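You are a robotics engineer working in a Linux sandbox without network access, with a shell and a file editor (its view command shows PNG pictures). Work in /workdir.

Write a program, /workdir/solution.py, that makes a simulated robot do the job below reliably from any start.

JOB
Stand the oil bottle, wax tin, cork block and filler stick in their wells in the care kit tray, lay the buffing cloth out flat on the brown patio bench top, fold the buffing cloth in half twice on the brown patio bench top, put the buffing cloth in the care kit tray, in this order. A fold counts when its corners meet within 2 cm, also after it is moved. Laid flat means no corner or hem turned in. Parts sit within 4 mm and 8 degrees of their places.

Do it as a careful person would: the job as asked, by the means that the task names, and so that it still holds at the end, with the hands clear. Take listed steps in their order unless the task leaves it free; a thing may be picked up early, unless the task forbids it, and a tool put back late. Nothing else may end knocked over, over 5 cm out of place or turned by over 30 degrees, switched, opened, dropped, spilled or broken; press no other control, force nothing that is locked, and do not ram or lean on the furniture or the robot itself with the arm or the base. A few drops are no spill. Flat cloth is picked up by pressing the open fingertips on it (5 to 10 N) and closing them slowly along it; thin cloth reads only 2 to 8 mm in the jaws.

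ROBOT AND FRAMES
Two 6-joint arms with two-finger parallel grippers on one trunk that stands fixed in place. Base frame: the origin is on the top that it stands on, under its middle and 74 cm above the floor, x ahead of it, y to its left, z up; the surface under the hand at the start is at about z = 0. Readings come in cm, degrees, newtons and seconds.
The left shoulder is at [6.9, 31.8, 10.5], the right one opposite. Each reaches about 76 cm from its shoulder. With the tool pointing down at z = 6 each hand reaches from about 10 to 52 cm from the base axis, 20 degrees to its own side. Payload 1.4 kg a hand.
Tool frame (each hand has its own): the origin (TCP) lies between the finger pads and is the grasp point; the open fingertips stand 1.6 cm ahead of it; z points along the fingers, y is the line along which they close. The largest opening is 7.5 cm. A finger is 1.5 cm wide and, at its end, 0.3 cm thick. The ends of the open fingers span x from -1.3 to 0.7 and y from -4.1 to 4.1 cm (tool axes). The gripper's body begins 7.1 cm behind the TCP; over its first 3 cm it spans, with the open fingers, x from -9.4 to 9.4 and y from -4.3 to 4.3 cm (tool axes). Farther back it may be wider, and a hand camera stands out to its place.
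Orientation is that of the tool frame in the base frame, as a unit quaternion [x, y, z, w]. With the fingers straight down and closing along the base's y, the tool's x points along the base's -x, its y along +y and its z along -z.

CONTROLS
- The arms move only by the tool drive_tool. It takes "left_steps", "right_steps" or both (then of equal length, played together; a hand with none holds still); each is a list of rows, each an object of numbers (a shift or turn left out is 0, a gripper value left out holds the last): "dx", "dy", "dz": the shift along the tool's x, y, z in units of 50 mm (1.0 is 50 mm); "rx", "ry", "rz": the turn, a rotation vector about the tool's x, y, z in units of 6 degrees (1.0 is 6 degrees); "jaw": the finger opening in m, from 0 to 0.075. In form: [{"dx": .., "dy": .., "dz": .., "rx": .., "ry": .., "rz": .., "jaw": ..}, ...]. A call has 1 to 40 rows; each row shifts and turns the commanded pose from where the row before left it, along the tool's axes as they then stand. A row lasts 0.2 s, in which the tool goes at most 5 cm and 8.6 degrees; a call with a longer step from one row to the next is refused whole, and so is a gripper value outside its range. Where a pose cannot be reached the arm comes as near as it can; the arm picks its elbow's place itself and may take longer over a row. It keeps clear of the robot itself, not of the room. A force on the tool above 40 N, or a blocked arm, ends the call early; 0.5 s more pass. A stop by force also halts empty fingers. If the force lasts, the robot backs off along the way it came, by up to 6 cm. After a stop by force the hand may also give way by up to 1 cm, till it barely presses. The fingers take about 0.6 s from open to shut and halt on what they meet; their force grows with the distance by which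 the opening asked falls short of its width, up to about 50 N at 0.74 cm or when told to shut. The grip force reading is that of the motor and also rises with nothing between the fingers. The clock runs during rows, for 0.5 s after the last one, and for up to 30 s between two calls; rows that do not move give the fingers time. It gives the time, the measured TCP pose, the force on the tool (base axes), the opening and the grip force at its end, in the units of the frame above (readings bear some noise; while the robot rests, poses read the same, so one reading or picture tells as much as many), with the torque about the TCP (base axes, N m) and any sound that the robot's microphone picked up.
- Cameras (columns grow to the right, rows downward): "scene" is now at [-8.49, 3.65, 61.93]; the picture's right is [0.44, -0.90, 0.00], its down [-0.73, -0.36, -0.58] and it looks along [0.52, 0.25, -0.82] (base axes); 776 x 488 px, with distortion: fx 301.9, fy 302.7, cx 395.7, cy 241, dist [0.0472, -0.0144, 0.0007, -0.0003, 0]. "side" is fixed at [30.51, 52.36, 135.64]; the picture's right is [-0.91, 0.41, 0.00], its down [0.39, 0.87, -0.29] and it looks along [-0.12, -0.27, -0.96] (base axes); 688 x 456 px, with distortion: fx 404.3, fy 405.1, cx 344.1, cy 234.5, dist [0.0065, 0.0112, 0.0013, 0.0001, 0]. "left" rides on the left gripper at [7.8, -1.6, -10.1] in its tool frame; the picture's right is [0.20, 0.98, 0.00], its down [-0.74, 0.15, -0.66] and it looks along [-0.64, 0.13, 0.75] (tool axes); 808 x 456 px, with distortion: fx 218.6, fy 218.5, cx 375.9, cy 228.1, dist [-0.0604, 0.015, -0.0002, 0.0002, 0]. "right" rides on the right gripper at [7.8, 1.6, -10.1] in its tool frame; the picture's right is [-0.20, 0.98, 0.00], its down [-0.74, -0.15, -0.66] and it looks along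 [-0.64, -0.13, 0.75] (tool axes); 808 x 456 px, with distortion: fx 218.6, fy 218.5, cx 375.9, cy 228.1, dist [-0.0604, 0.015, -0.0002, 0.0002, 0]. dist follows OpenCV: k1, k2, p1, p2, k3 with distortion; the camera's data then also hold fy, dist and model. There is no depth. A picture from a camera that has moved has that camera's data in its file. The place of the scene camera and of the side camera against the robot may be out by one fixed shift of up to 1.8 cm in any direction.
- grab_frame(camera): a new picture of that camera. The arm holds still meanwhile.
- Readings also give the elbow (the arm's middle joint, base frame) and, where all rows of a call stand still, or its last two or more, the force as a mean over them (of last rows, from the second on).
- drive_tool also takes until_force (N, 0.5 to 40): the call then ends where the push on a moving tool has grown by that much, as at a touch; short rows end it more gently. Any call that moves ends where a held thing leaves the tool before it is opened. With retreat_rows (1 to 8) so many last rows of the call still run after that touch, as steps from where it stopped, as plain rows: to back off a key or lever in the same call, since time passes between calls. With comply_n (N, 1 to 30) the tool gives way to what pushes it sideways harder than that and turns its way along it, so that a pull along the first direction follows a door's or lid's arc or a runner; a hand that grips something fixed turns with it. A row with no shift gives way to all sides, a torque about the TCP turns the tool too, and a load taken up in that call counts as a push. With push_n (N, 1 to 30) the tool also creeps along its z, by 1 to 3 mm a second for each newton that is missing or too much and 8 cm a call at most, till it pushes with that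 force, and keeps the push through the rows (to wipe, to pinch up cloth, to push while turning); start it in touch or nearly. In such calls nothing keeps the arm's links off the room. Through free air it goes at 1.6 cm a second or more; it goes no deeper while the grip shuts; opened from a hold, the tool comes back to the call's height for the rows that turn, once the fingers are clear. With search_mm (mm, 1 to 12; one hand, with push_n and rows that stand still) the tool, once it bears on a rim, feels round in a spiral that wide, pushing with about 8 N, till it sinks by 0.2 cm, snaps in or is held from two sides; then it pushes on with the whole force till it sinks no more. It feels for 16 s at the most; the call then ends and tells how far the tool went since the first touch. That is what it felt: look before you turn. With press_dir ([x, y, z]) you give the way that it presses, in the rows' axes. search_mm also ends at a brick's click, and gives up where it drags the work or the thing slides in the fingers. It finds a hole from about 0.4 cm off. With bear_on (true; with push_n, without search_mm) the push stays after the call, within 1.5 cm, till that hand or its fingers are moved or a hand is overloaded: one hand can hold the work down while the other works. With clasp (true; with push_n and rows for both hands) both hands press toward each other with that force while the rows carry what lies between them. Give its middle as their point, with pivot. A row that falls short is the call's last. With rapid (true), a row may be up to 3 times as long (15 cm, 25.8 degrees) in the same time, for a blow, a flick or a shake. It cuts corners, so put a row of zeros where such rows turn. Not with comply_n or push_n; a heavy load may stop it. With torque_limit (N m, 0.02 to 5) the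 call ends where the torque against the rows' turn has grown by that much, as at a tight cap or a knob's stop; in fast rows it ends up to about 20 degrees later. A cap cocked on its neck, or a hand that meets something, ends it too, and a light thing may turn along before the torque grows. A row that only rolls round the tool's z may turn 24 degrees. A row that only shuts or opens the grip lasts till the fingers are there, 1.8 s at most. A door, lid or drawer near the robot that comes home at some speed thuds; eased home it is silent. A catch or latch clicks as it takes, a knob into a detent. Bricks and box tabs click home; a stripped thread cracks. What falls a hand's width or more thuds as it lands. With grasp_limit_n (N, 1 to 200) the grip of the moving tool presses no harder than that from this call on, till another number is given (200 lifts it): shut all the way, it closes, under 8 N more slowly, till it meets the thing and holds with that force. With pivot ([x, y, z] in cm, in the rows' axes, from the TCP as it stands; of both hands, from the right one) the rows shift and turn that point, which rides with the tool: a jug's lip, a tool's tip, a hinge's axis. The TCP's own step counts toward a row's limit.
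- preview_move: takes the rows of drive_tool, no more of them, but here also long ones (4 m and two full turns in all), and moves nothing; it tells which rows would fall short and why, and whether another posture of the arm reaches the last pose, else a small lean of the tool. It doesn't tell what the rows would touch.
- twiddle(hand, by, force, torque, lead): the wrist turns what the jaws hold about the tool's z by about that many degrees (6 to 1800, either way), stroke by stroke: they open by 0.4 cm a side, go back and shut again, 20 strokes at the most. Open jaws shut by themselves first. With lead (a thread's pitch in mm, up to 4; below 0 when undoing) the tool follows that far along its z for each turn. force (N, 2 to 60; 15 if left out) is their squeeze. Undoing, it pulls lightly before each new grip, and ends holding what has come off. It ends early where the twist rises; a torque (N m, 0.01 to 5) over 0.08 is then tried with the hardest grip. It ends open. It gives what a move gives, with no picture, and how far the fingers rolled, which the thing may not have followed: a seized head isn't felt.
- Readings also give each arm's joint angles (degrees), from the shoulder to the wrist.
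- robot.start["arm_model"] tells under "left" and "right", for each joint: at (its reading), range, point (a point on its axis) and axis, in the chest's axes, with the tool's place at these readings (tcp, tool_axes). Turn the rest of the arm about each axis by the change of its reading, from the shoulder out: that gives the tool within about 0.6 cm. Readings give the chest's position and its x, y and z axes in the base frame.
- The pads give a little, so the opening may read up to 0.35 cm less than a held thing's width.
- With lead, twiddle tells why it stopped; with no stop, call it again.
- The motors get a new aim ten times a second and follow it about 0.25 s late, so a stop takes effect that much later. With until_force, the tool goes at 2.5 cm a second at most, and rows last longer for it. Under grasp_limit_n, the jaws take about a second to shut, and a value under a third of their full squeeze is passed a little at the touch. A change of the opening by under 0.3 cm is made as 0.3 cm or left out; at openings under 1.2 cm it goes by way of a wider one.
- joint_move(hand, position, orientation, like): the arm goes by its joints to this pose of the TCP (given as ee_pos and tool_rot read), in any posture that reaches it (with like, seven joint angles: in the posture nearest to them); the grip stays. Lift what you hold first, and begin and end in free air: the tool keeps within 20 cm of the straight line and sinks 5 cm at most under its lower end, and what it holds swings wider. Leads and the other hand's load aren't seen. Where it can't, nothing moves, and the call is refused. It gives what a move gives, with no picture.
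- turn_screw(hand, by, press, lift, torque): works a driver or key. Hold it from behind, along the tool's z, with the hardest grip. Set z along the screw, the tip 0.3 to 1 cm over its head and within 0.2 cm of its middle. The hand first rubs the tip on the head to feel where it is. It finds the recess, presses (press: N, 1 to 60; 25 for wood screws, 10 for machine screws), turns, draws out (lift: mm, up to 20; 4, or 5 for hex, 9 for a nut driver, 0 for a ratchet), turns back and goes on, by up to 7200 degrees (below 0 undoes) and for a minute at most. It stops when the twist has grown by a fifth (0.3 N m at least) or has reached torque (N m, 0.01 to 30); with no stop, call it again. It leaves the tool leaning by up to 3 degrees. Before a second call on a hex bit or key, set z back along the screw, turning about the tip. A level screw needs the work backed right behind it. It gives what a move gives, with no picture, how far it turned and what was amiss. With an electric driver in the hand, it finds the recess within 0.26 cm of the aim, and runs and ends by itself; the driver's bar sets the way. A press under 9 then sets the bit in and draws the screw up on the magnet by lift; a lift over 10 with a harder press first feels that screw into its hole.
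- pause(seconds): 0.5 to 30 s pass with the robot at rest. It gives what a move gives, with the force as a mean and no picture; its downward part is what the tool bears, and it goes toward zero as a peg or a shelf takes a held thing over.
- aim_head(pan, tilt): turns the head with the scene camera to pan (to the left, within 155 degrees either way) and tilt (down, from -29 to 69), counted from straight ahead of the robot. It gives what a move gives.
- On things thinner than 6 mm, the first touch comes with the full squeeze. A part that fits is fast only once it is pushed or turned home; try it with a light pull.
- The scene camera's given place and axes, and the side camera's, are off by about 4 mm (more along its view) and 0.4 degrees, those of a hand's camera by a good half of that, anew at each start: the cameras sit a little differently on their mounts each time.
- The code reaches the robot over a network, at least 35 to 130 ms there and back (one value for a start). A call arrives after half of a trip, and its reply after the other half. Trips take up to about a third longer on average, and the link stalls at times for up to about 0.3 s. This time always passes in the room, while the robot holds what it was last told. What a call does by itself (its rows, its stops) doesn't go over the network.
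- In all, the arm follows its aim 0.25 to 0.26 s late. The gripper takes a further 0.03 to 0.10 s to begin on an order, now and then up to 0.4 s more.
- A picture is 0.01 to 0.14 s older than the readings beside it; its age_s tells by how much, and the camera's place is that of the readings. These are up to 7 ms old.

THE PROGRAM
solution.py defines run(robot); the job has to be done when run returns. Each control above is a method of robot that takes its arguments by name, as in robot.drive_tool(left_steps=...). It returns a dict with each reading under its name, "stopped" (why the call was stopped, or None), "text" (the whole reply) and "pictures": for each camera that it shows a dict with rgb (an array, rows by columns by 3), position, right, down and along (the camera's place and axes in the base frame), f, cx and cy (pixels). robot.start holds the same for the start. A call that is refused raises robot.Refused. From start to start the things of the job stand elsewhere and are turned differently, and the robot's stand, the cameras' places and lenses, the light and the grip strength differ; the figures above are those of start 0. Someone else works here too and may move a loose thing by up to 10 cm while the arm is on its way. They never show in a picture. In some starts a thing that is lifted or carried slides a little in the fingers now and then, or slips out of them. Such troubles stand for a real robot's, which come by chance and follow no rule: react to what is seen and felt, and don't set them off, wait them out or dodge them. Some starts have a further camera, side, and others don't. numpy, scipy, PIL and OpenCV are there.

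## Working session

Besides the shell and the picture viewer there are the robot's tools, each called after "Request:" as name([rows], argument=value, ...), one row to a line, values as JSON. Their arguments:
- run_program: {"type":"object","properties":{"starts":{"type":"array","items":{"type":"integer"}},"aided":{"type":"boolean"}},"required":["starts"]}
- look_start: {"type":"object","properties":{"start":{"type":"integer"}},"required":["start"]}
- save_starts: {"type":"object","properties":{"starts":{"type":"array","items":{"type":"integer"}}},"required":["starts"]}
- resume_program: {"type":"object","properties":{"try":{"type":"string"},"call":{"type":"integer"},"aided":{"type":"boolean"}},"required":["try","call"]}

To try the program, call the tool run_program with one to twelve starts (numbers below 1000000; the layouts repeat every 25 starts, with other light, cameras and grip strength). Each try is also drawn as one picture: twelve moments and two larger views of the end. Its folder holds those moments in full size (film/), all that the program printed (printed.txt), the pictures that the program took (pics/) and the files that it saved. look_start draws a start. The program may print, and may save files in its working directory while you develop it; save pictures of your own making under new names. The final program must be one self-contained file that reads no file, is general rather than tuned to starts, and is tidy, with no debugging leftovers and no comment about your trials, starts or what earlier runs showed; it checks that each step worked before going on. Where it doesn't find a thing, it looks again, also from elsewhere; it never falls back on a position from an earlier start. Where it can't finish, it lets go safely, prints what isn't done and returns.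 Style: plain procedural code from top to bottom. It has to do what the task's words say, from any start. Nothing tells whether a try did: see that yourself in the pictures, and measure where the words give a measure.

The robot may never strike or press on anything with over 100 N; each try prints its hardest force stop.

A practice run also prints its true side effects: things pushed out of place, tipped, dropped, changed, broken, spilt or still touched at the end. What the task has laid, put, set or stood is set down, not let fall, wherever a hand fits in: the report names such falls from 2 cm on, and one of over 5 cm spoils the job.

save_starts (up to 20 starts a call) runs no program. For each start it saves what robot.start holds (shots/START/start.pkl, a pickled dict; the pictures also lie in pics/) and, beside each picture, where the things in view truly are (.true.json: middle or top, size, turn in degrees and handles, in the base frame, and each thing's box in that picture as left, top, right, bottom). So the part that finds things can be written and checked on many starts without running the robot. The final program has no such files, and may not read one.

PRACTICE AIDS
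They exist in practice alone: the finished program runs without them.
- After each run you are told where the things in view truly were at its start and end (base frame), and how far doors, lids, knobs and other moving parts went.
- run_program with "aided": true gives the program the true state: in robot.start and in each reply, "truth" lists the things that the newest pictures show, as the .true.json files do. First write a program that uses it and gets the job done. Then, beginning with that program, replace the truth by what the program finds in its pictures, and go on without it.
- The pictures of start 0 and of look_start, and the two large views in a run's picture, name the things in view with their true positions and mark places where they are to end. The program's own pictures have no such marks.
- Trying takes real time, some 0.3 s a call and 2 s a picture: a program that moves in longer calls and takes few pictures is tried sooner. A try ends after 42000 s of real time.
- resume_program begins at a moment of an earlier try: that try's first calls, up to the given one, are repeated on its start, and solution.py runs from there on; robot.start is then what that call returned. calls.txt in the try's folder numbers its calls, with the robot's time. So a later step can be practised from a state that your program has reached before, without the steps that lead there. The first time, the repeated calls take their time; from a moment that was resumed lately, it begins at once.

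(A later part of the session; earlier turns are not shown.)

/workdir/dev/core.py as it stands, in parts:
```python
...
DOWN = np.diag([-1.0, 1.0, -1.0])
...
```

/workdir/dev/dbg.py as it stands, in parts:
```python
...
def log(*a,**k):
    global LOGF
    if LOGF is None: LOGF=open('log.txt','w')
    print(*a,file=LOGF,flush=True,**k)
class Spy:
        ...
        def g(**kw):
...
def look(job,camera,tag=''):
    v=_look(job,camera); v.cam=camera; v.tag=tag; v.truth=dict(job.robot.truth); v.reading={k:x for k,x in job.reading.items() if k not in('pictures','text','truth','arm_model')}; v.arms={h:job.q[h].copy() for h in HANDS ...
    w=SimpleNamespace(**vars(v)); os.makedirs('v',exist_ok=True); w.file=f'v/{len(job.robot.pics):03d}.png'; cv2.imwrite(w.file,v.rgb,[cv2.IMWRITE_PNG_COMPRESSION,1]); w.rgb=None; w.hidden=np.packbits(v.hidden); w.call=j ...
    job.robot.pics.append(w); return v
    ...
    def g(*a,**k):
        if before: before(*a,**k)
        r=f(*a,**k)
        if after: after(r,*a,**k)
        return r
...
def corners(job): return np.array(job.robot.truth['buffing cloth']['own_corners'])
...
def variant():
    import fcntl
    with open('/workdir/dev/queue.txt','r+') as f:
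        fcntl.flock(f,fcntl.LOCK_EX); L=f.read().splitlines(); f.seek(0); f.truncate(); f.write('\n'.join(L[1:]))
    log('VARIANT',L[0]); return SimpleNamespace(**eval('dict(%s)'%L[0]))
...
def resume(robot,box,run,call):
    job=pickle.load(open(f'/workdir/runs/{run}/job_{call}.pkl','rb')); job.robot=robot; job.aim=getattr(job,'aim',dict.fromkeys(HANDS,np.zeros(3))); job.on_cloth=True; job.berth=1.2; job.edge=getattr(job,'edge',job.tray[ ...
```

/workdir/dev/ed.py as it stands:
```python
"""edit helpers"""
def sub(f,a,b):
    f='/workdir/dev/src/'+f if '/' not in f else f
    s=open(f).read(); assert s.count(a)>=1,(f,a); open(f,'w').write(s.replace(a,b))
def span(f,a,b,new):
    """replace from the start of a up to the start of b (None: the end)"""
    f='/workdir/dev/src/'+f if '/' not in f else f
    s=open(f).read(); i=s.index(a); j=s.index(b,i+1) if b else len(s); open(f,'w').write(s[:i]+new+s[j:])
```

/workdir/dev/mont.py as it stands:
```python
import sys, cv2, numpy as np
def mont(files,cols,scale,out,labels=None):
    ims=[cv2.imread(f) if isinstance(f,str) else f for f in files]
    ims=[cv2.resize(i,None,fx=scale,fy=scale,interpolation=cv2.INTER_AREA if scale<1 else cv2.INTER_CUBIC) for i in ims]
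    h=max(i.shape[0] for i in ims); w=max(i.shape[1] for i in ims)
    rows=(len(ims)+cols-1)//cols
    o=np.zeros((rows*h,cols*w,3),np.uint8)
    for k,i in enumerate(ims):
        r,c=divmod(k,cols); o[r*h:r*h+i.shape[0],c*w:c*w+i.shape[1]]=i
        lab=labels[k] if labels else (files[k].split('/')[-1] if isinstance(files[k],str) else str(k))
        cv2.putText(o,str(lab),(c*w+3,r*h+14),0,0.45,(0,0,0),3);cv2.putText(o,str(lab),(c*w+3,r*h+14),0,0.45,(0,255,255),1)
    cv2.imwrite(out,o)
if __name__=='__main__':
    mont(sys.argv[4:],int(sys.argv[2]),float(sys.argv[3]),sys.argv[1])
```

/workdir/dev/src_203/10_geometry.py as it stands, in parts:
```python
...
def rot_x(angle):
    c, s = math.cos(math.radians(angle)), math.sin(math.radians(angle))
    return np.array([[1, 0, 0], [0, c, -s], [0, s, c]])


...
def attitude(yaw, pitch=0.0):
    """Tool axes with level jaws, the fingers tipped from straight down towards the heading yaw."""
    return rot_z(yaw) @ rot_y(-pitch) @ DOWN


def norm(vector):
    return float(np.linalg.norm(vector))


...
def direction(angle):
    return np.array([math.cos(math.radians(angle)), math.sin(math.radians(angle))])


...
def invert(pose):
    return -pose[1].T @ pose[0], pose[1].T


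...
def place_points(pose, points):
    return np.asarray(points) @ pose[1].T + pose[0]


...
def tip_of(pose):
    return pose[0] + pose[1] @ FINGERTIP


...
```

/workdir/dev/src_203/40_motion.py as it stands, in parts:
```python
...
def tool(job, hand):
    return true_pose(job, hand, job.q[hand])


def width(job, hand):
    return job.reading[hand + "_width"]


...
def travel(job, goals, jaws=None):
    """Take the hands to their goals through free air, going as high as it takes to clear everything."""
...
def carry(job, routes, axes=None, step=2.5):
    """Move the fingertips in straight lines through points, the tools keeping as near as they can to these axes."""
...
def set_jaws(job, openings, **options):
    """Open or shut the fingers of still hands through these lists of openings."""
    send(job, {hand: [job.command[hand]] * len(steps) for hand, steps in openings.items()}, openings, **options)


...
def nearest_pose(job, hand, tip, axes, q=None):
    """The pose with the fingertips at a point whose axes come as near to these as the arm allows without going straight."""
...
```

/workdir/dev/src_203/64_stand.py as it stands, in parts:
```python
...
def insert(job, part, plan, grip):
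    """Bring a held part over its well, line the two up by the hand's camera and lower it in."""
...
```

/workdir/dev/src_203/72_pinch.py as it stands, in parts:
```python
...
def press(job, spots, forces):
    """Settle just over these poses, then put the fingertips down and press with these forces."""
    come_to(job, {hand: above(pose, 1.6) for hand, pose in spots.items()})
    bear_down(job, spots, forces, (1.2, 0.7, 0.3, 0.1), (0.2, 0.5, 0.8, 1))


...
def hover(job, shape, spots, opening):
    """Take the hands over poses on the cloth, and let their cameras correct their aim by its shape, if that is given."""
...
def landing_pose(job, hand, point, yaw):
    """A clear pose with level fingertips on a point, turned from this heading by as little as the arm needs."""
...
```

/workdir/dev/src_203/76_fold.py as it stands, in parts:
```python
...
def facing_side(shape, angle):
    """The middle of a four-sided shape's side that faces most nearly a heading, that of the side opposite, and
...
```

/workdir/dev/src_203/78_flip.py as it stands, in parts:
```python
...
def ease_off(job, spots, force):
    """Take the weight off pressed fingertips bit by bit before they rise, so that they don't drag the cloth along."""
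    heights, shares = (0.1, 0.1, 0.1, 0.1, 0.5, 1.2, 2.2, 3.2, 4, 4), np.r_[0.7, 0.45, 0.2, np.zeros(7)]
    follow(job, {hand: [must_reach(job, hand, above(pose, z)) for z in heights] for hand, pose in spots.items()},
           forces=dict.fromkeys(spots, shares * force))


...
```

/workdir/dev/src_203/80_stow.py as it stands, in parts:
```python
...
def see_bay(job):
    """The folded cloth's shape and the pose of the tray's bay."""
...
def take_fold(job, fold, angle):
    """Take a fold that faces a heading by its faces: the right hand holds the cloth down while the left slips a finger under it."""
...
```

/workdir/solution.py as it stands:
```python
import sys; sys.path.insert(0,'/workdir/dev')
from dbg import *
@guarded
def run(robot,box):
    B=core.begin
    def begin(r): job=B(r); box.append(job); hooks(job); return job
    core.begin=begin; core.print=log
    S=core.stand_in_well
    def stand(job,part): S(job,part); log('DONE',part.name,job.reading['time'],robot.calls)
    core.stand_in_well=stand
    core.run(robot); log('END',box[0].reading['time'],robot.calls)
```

```bash
cd /workdir/dev; cat three.py zm.py; grep -n -A22 "def smooth_out\|def draw_diagonal" src_198/74_flatten.py | head -60
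```

```text
"""three.py RUN closetags righttags lefttags"""
import sys,os,cv2,numpy as np
os.system(f'python3 t131.py {sys.argv[1]} {sys.argv[2]}'); a=cv2.imread('m1.png'); os.system(f'python3 two.py {sys.argv[1]} {sys.argv[3]} {sys.argv[4]}'); b=cv2.imread('m1.png')
cv2.imwrite('m1.png',np.vstack([a,b[:,:1600]]))
"""zm.py runs tags cam x0,y0,x1,y1 zoom cols: zoomed, brightened crops"""
from show import *
ims=[];lab=[]; tags=sys.argv[2].split(','); cam=sys.argv[3]; x0,y0,x1,y1=eval(sys.argv[4]); Z=float(sys.argv[5])
for d in sorted(sum([glob.glob(f'/workdir/runs/{r}*') for r in sys.argv[1].split(',')],[])):
    run=d.split('/')[-1]; job,V=load(run,lambda v:v.cam==cam and v.tag and any(v.tag.startswith(t) for t in tags))
    for v in V:
        im=cv2.resize(((v.rgb[y0:y1,x0:x1,::-1]/255.)**.6*255).astype(np.uint8),None,fx=Z,fy=Z,interpolation=cv2.INTER_CUBIC)
        ims.append(im); lab.append(run+' '+v.tag)
mont(ims,int(sys.argv[6]),1,'/workdir/dev/m1.png',lab)
123:def draw_diagonal(job, shape, quad, first):
124-    """Hold the cloth at both ends of a diagonal and draw these apart: right over a corner that is bent, else till it is square."""
125-    ends = dict(zip(HANDS, (first, first + 2)))
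126-    ways = {hand: unit(quad.corners[end] - shape.middle) for hand, end in ends.items()}
127-    spots = {hand: landing_pose(job, hand, quad.corners[end] - 5.5 * ways[hand], bearing(hand, quad.corners[end])) for hand, end in ends.items()}
128-    bent = [hand for hand, end in ends.items() if quad.gaps[end] > BENT_GAP]
129-    hover(job, shape if first else None, spots, 1.3)
130-    for hand in bent:
131-        press(job, spots, {**dict.fromkeys(HANDS, 7.0), hand: 2.0})
132-        stroke(job, {hand: spots[hand]}, {hand: 5.8 * ways[hand]}, force=2.0, rise=2.5)
133-        glide(job, {hand: [above(pose, 2.5)] for hand, pose in spots.items()})
134-    if not bent:
135-        wanted = hands_apart(job) + 0.7 * abs(quad.shear) + 0.3
136-        press(job, spots, dict.fromkeys(HANDS, 2.5))
137-        for extra in np.arange(0.5, 3.6, 0.3):
138-            job.trace("  pull", round(extra, 1), round(hands_apart(job) - wanted, 2))
139-            if hands_apart(job) > wanted:
140-                break
141-            follow(job, {hand: [must_reach(job, hand, nearest_pose(job, hand, tip_of(pose) + at_height(extra * ways[hand], 0.1), pose[1], job.q[hand]))]
142-                         for hand, pose in spots.items()}, forces=dict.fromkeys(HANDS, [2.5]))
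143-        carry(job, {hand: [tip_of(tool(job, hand)) + 5 * UP] for hand in HANDS}, step=2)
144-
145-
```

```bash
cd /workdir/dev; python3 zm.py 203 sshut left 150,100,650,380 1.05 3
```

```text
(no output)
```

View /workdir/dev/m1.png

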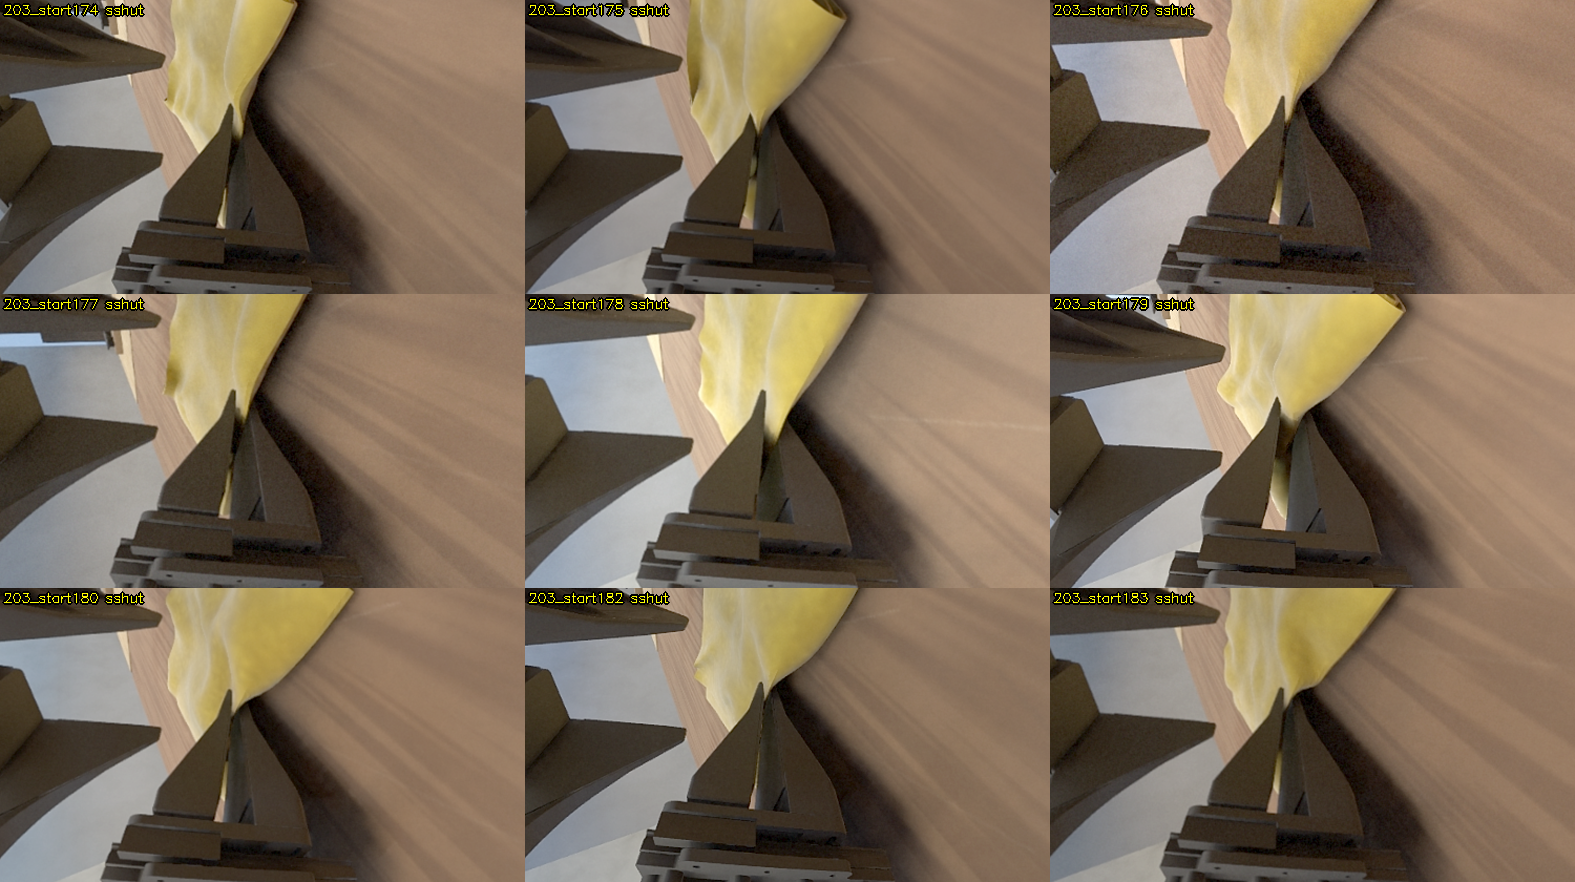

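```bash
cd /workdir/dev
cat x_s4.py; cat show.py | head -40; cat lg.py
```

```text
import sys; sys.path.insert(0,'/workdir/dev')
from dbg import *
@guarded
def run(robot,box):
    v=variant(); g=lambda k,d:getattr(v,k,d); job=resume(robot,box,g('run','201_start130'),g('call',80))
    shape,bay=see_bay(job); fold,hems,angle=facing_side(shape,90); o=np.argsort(corners(job)[:,2]); job.berth=-5
    def see(tag): look(job,'left',tag); look(job,'right',tag); C=corners(job); log(tag,tip_of(tool(job,'left')).round(1),'w',width(job,'left'),job.reading['left_force'],'B',C[o[0]],*((C[o]-C[o[0]])[1:]).round(1),'MAX %.1f'%max(norm(a-b) for a in C for b in C))
    take_fold(job,fold,angle)
    travel(job,{'right':nearest_pose(job,'right',np.array([15,-8,9.]),attitude(75,35))})
    job.o=o; job.bay=bay; save(job); log('SAVED',robot.calls); see('s')
    (x,y,_),wall=place_points(invert(bay),tip_of(tool(job,'left'))),-12.8
    for tilt,p in [(45,(x,y+3,3)),(45,(0,wall-3,5.5)),(45,(0,wall+4,5.5)),(45,(0,wall+9,3.5)),(40,(0,-1,3.2)),(38,(0,1.5,3)),(35,(0,3.5,2.7)),(35,(0,5.4,2.5)),(35,(0,6.5,1.8))]:
        carry(job,{'left':place_points(bay,[p])},{'left':bay[1]@rot_x(-tilt)@DOWN},2); see('s')
    set_jaws(job,{'left':[2.2]}); carry(job,{'left':place_points(bay,[(0,8.5,4.5),(0,8.5,9)])},None,1); see('s')
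"""show.py run[,run] [tagfilter] : top views of the logged scene/side pictures"""
import sys; sys.path.insert(0,'/workdir/dev')
from dbg import *
from mont import mont
import glob
def top(v,xs=(5,65),ys=(-58,12),cell=.22,z=0.2):
    G=grid_points(xs,ys,cell,z)[::-1,::-1]; im=sample(v.rgb.astype(np.float32),project(v,G)).astype(np.uint8)[:,:,::-1].copy()
    t=v.truth.get('buffing cloth')
    if t:
        for k,p in enumerate(t['own_corners']):
            p=on_plane(v,project(v,np.array(p,float)),z); c=(int((G[0,0,1]-p[1])/cell),int((G[0,0,0]-p[0])/cell)); cv2.circle(im,c,2,(0,0,255),-1); cv2.putText(im,str(k),(c[0]+3,c[1]),0,.4,(255,0,0),1)
    for h,p in getattr(v,'spots',{}).items():
        a,b=[tip_of(p)+s*2*p[1][:,1] for s in (1,-1)]; cv2.line(im,*[(int((G[0,0,1]-q[1])/cell),int((G[0,0,0]-q[0])/cell)) for q in (a,b)],(0,160,0) if h=='left' else (255,0,255),2)
    return im
if __name__=='__main__':
    ims=[];lab=[]; tags=sys.argv[2].split(',') if len(sys.argv)>2 else None
    for d in sorted(sum([glob.glob(f'/workdir/runs/{r}*') for r in sys.argv[1].split(',')],[])):
        run=d.split('/')[-1]; job,V=load(run,lambda v:v.tag)
        for v in V:
            if v.tag and (not tags or any(v.tag.startswith(t) for t in tags)):
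                if v.cam=='side': v.pose=v.given[0]+job.scene_error[:3],v.given[1]
                ims.append(top(v) if v.cam not in HANDS else cv2.resize(v.rgb[20:340,170:580,::-1],(319,273))); lab.append(run[9:]+' '+v.tag)
    mont(ims,int(sys.argv[3]) if len(sys.argv)>3 else min(5,len(ims)),float(sys.argv[4]) if len(sys.argv)>4 else 1,'/workdir/dev/m1.png',lab)
"""lg.py RUNPREFIX [from-regex]: compact log"""
import sys,glob,re
for f in sorted(glob.glob(f'/workdir/runs/{sys.argv[1]}*/log.txt')):
    on=len(sys.argv)<3; print('==',f.split('/')[-2])
    for l in open(f):
        on=on or re.search(sys.argv[2],l)
        if on and not re.match(r'   C|  press|  pinch|  pull|aim|tray|hold|apart',l): print(re.sub(r'\[ ','[',re.sub(r' +',' ',l.rstrip())).replace('np.float64','').replace(' ]',']')[:175])
```

```bash
cd /workdir/dev; cat > x_s5.py <<'E'
import sys; sys.path.insert(0,'/workdir/dev')
from dbg import *
@guarded
def run(robot,box):
    v=variant(); g=lambda k,d:getattr(v,k,d); job=resume(robot,box,v.run,v.call)
    shape,bay=see_bay(job); fold,hems,angle=facing_side(shape,90); o=np.argsort(corners(job)[:,2]); job.berth=-5
    def see(tag): look(job,'right',tag); C=corners(job); log(tag,tip_of(tool(job,'left')).round(1),'w',width(job,'left'),'B',C[o[0]],*((C[o]-C[o[0]])[1:]).round(1),'MAX %.1f'%max(norm(a-b) for a in C for b in C))
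    off=g('off',0); take_fold(job,fold+off*direction(angle+90),angle)
    travel(job,{'right':nearest_pose(job,'right',np.array([15,-8,9.]),attitude(75,35))}); see('s')
    (x,y,_),wall=place_points(invert(bay),tip_of(tool(job,'left'))),-12.8; H=g('H',7)
    for tilt,step,P in [(45,2,[(x,y+3,3),(-off,wall-3,H-.5)]),(45,2,[(-off,wall+2,H)]),(40,.9,[(-off,wall+6,g('H2',H))]),(35,.9,[(-off,wall+11,6.5)]),(35,.9,[(-off,5,3),(-off,6.5,1.8)])]:
        carry(job,{'left':place_points(bay,P)},{'left':bay[1]@rot_x(-tilt)@DOWN},step); see('s')
    set_jaws(job,{'left':[2.2]}); carry(job,{'left':place_points(bay,[(-off,8.5,4.5),(-off,8.5,9)])},None,1); see('e')
E
cp x_s5.py ../solution.py; printf "run='203_start182',call=446\nrun='203_start182',call=446,H=11,H2=10\n" > queue.txt
```

```text
(no output)
```

Request:
resume_program(try="203_start182", call=446, aided=true)

```text
start 182: the program ran to its end; ended at 976 s after 32 calls; force stops 0; side effects: none; picture: runs/204_start182/film.png
truly, at the start (base frame, cm): worktop oil bottle middle [53.2, 27.9, 5.2], turned 9.0 degrees; wax tin middle [52.4, -5.6, 1.9], turned 126.0 degrees; cork block middle [53.3, 14.3, 1.9], turned -157.0 degrees; filler stick middle [44.9, 38.1, 3.4], turned -67.0 degrees; buffing cloth middle [13.4, 66.2, 1.8], its own corners [[26.0, 69.8, 0.3], [13.4, 71.7, 0.1], [-0.5, 70.2, 0.1], [9.1, 59.8, 0.4]], 25% lying open; brown patio bench top top [27.0, -15.0, 0.0], turned -90.0 degrees; care kit tray top [28.6, 17.0, 0.6], turned -90.0 degrees
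truly, at the end (base frame, cm): worktop oil bottle middle [44.6, 8.2, 5.8], turned -27.0 degrees; wax tin middle [44.6, 14.7, 2.5], turned -150.0 degrees; cork block middle [44.7, 22.1, 2.5], turned -90.0 degrees; filler stick middle [44.6, 26.7, 4.0], turned -79.0 degrees; buffing cloth middle [27.9, 16.3, 1.1], its own corners [[20.9, 6.4, 0.7], [19.5, 8.5, 1.0], [19.4, 8.4, 0.7], [20.9, 6.9, 0.9]], 27% lying open; brown patio bench top top [27.0, -15.0, 0.0], turned -90.0 degrees; care kit tray top [28.5, 17.0, 0.6], turned -90.0 degrees; care kit tray middle [32.5, 17.0, 1.8], turned 90.0 degrees
```

Request:
resume_program(try="203_start182", call=446, aided=true)

```text
start 182: the program ran to its end; ended at 972 s after 31 calls; force stops 0; side effects: none; picture: runs/205_start182/film.png
truly, at the start (base frame, cm): worktop oil bottle middle [53.2, 27.9, 5.2], turned 9.0 degrees; wax tin middle [52.4, -5.6, 1.9], turned 126.0 degrees; cork block middle [53.3, 14.3, 1.9], turned -157.0 degrees; filler stick middle [44.9, 38.1, 3.4], turned -67.0 degrees; buffing cloth middle [13.4, 66.2, 1.8], its own corners [[26.0, 69.8, 0.3], [13.4, 71.7, 0.1], [-0.5, 70.2, 0.1], [9.1, 59.8, 0.4]], 25% lying open; brown patio bench top top [27.0, -15.0, 0.0], turned -90.0 degrees; care kit tray top [28.6, 17.0, 0.6], turned -90.0 degrees
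truly, at the end (base frame, cm): worktop oil bottle middle [44.6, 8.2, 5.8], turned -27.0 degrees; wax tin middle [44.6, 14.6, 2.5], turned -150.0 degrees; cork block middle [44.7, 22.1, 2.5], turned -90.0 degrees; filler stick middle [44.6, 26.7, 4.0], turned -79.0 degrees; buffing cloth middle [28.5, 16.6, 1.0], its own corners [[21.4, 7.0, 0.7], [20.2, 8.7, 1.1], [20.1, 8.5, 0.8], [21.4, 7.2, 0.9]], 27% lying open; brown patio bench top top [27.0, -15.0, 0.0], turned -90.0 degrees; care kit tray top [28.5, 17.0, 0.6], turned -90.0 degrees; care kit tray middle [32.5, 17.0, 1.8], turned 90.0 degrees
```

```bash
cd /workdir/dev; python3 lg.py 204; python3 lg.py 205; python3 zm.py 204,205 s right 200,0,808,340 .65 4
```

```text
== 204_start182
VARIANT run='203_start182',call=446
@0 stow call 1 t 916 open 0.26 cover 0.27 sides [17.4 17.7 19.6 17.4] gaps [0. 0.4 0.9 1.5] pairs [0.5 0.5 1. 1.2 1.3 1.5] w [1.6, 7.5]
 edge 13 edge 0 edge 13 edge 13 corner left [0.07 -0.2]
STOPPED drive_tool stopped in row 8 (left hand): the held thing left the tool; the commanded pose is now the measured one
@1 sshut call 16 t 946 open 0.25 pairs [0.4 0.6 1. 1.2 1.4 1.5] w [0.37, 7.5]
s [28.6 -18.2 1.2] w 0.37 B [22.6 -34. 0.1] [-1.4 0.6 0.] [-0.2 0.6 0.1] [-1.2 0.8 0.3] MAX 1.5
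s [28.6 1.1 6.3] w 0.37 B [22. -13.5 0.1] [-1.5 1.3 0.1] [-0.2 0.5 0.2] [-1.2 1.6 0.4] MAX 2.0
s [28.6 6.2 6.8] w 0.37 B [22.4 -8.7 0.1] [-1.6 1.4 0.1] [-0.2 0.5 0.2] [-1.4 1.7 0.4] MAX 2.2
s [28.4 10.2 7.] w 0.37 B [21.4 -5. 0.1] [-1.5 1.6 0.1] [-0.2 0.5 0.1] [-1.3 1.9 0.4] MAX 2.3
s [28.4 15.1 6.4] w 0.37 B [20.5 1.1 0.1] [-1.4 0.8 2.5] [-0.1 0.4 0.7] [-1.2 0.8 3.1] MAX 3.4
s [28.5 23.4 1.8] w 0.39 B [20.9 6.5 0.7] [-1.5 2. 0.] [0. 0.4 0.2] [-1.3 2.1 0.3] MAX 2.5
e [28.6 25.6 8.9] w 2.18 B [20.9 6.4 0.7] [-1.5 2. 0.] [0. 0.5 0.2] [-1.4 2.1 0.3] MAX 2.5
== 205_start182
VARIANT run='203_start182',call=446,H=11,H2=10
@0 stow call 1 t 916 open 0.26 cover 0.27 sides [17.7 17.7 19.5 17.4] gaps [0.1 0.5 0.8 1.5] pairs [0.5 0.5 1. 1.2 1.3 1.5] w [1.6, 7.5]
 edge 13 edge 0 edge 13 edge 13 corner left [0.07 -0.26]
@1 sshut call 15 t 942 open 0.25 pairs [0.4 0.5 1. 1.2 1.4 1.5] w [1.0, 7.5]
s [28.6 -18.1 1.1] w 1.0 B [22.6 -33.8 0.1] [-1.4 0.5 0.] [-0.2 0.5 0.1] [-1.2 0.6 0.3] MAX 1.5
s [28.7 1.2 10.3] w 1.0 B [21.6 -9.6 0.1] [-1.3 0.8 0.] [-0.1 0.5 0.1] [-1. 1. 0.3] MAX 1.5
s [28.7 6.3 10.7] w 1.0 B [21.6 -4. 0.1] [-1.2 0.7 0.] [-0.1 0.4 0.1] [-1. 0.9 0.3] MAX 1.4
s [28.6 10.1 10.] w 1.0 B [21.5 -2.1 0.1] [-1.3 0.7 0.] [-0.2 0.4 0.1] [-1.2 0.9 0.4] MAX 1.6
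s [28.7 15. 6.4] w 1.0 B [20.7 1.6 0.1] [-1.3 0.2 1.6] [0. 0.2 0.5] [-1.1 0. 2.4] MAX 2.6
s [28.9 23.4 1.7] w 0.46 B [21.4 7.1 0.7] [-1.3 1.5 0.1] [0. 0.2 0.2] [-1.2 1.8 0.4] MAX 2.2
e [28.8 25.5 8.8] w 2.18 B [21.4 7. 0.7] [-1.3 1.5 0.1] [0. 0.2 0.2] [-1.2 1.7 0.4] MAX 2.1
```

View /workdir/dev/m1.png

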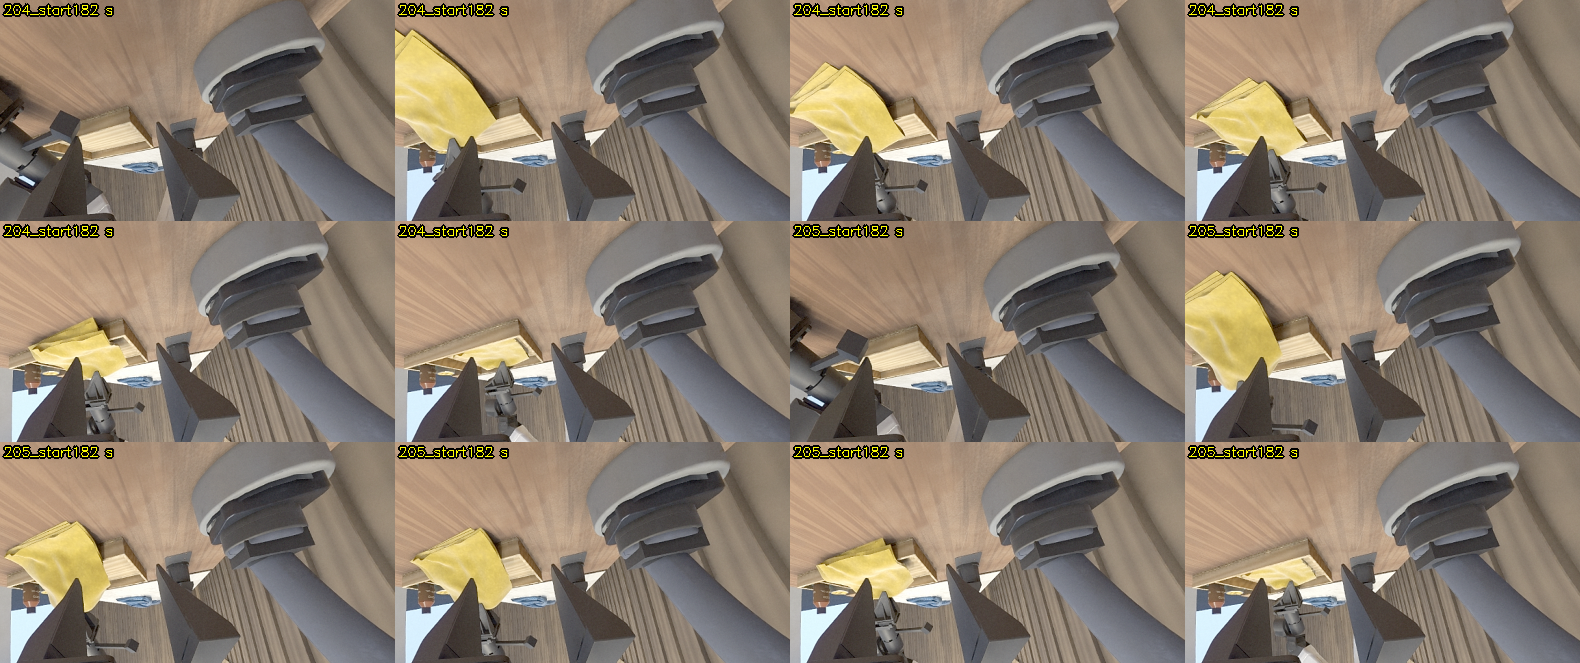

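```bash
cd /workdir/dev
python3 - <<'E'
from ed import *
sub('./x_s5.py',"    off=g('off',0);","""    if g('crease',0):
        out,along=direction(angle),direction(angle+90)
        for back in v.crease:
            sp={'right':landing_pose(job,'right',fold+6.3*along-back*out,angle)}; hover(job,shape if back==v.crease[0] else None,sp,2.5); press(job,sp,{'right':8.}); see('sc'); ease_off(job,sp,8.); see('sc')
        shape,bay=see_bay(job); fold,hems,angle=facing_side(shape,90)
    off=g('off',0);""")
E
cp x_s5.py ../solution.py; printf "run='203_start182',call=446,H=10,H2=9,off=4.5\nrun='203_start182',call=446,H=10,H2=9,crease=(2.2,1)\n" > queue.txt
```

```text
(no output)
```

Request:
resume_program(try="203_start182", call=446, aided=true)

```text
start 182: the program ran to its end; ended at 971 s after 31 calls; force stops 0; side effects: none; picture: runs/206_start182/film.png
truly, at the start (base frame, cm): worktop oil bottle middle [53.2, 27.9, 5.2], turned 9.0 degrees; wax tin middle [52.4, -5.6, 1.9], turned 126.0 degrees; cork block middle [53.3, 14.3, 1.9], turned -157.0 degrees; filler stick middle [44.9, 38.1, 3.4], turned -67.0 degrees; buffing cloth middle [13.4, 66.2, 1.8], its own corners [[26.0, 69.8, 0.3], [13.4, 71.7, 0.1], [-0.5, 70.2, 0.1], [9.1, 59.8, 0.4]], 25% lying open; brown patio bench top top [27.0, -15.0, 0.0], turned -90.0 degrees; care kit tray top [28.6, 17.0, 0.6], turned -90.0 degrees
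truly, at the end (base frame, cm): worktop oil bottle middle [44.6, 8.2, 5.8], turned -27.0 degrees; wax tin middle [44.6, 14.6, 2.5], turned -150.0 degrees; cork block middle [44.7, 22.1, 2.5], turned -90.0 degrees; filler stick middle [44.6, 26.7, 4.0], turned -79.0 degrees; buffing cloth middle [27.8, 16.8, 1.0], its own corners [[19.6, 8.8, 0.7], [18.9, 9.0, 1.1], [18.5, 9.0, 0.8], [19.7, 8.8, 0.9]], 26% lying open; brown patio bench top top [27.0, -15.0, 0.0], turned -90.0 degrees; care kit tray top [28.5, 17.0, 0.6], turned -90.0 degrees; care kit tray middle [32.5, 17.0, 1.8], turned 90.0 degrees
```

```bash
cd /workdir/dev; python3 lg.py 206
```

```text
== 206_start182
VARIANT run='203_start182',call=446,H=10,H2=9,off=4.5
@0 stow call 1 t 916 open 0.26 cover 0.27 sides [17.8 17.7 19.5 17.4] gaps [0.1 0.5 0.7 1.5] pairs [0.5 0.5 1. 1.2 1.3 1.5] w [1.6, 7.5]
 edge 3 edge 0 edge 2 edge 0 corner left [0.31 -0.]
@1 sshut call 15 t 942 open 0.26 pairs [0.5 0.5 1. 1.2 1.2 1.5] w [0.39, 7.5]
s [24.2 -18.2 1.2] w 0.39 B [22.5 -33.5 0.1] [-1.4 0.5 0.] [-0.2 0.5 0.1] [-1.2 0.5 0.4] MAX 1.5
s [24.4 1.2 9.8] w 0.37 B [21.3 -9.6 0.1] [-1.3 0.2 0.1] [-0.1 0.3 0.1] [-1. 0.2 0.5] MAX 1.3
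s [24.3 6.3 10.] w 0.37 B [20.6 -3.8 0.1] [-1.2 0.3 0.1] [-0.1 0.3 0.1] [-1. 0.3 0.4] MAX 1.2
s [24.1 10.2 9.1] w 0.37 B [20.2 -1.7 0.1] [-1.3 0.3 0.1] [-0.1 0.2 0.2] [-1. 0.3 0.5] MAX 1.3
s [24.2 15.1 6.4] w 0.36 B [19.2 2.5 1.4] [-1.2 -0.1 1.] [0.1 -0.1 0.4] [-0.9 -0.2 1.4] MAX 1.7
s [24.2 23.4 1.8] w 0.37 B [19.6 8.8 0.7] [-1.1 0.3 0.1] [0.1 0.1 0.2] [-0.7 0.3 0.4] MAX 1.2
e [24.3 25.6 8.9] w 2.18 B [19.6 8.8 0.7] [-1.1 0.2 0.1] [0.1 0. 0.2] [-0.7 0.2 0.4] MAX 1.2
```

```bash
cd /workdir/dev; python3 zm.py 206 s right 200,0,808,340 .65 4; ls ../runs/206_start182/film; python3 - <<'E'
import cv2,glob,numpy as np
a=cv2.imread('m1.png'); b=cv2.imread('/workdir/runs/206_start182/film.png'); print(a.shape,b.shape)
b=b[-b.shape[0]*2//5:]; b=cv2.resize(b,(a.shape[1],b.shape[0]*a.shape[1]//b.shape[1])); cv2.imwrite('m1.png',np.vstack([a,b]))
E
```

```text
00_916s.png
01_916s.png
02_916s.png
03_916s.png
04_916s.png
05_916s.png
06_916s.png
07_942s.png
08_942s.png
09_942s.png
10_971s.png
11_971s.png
(442, 1580, 3) (1000, 1280, 3)
```

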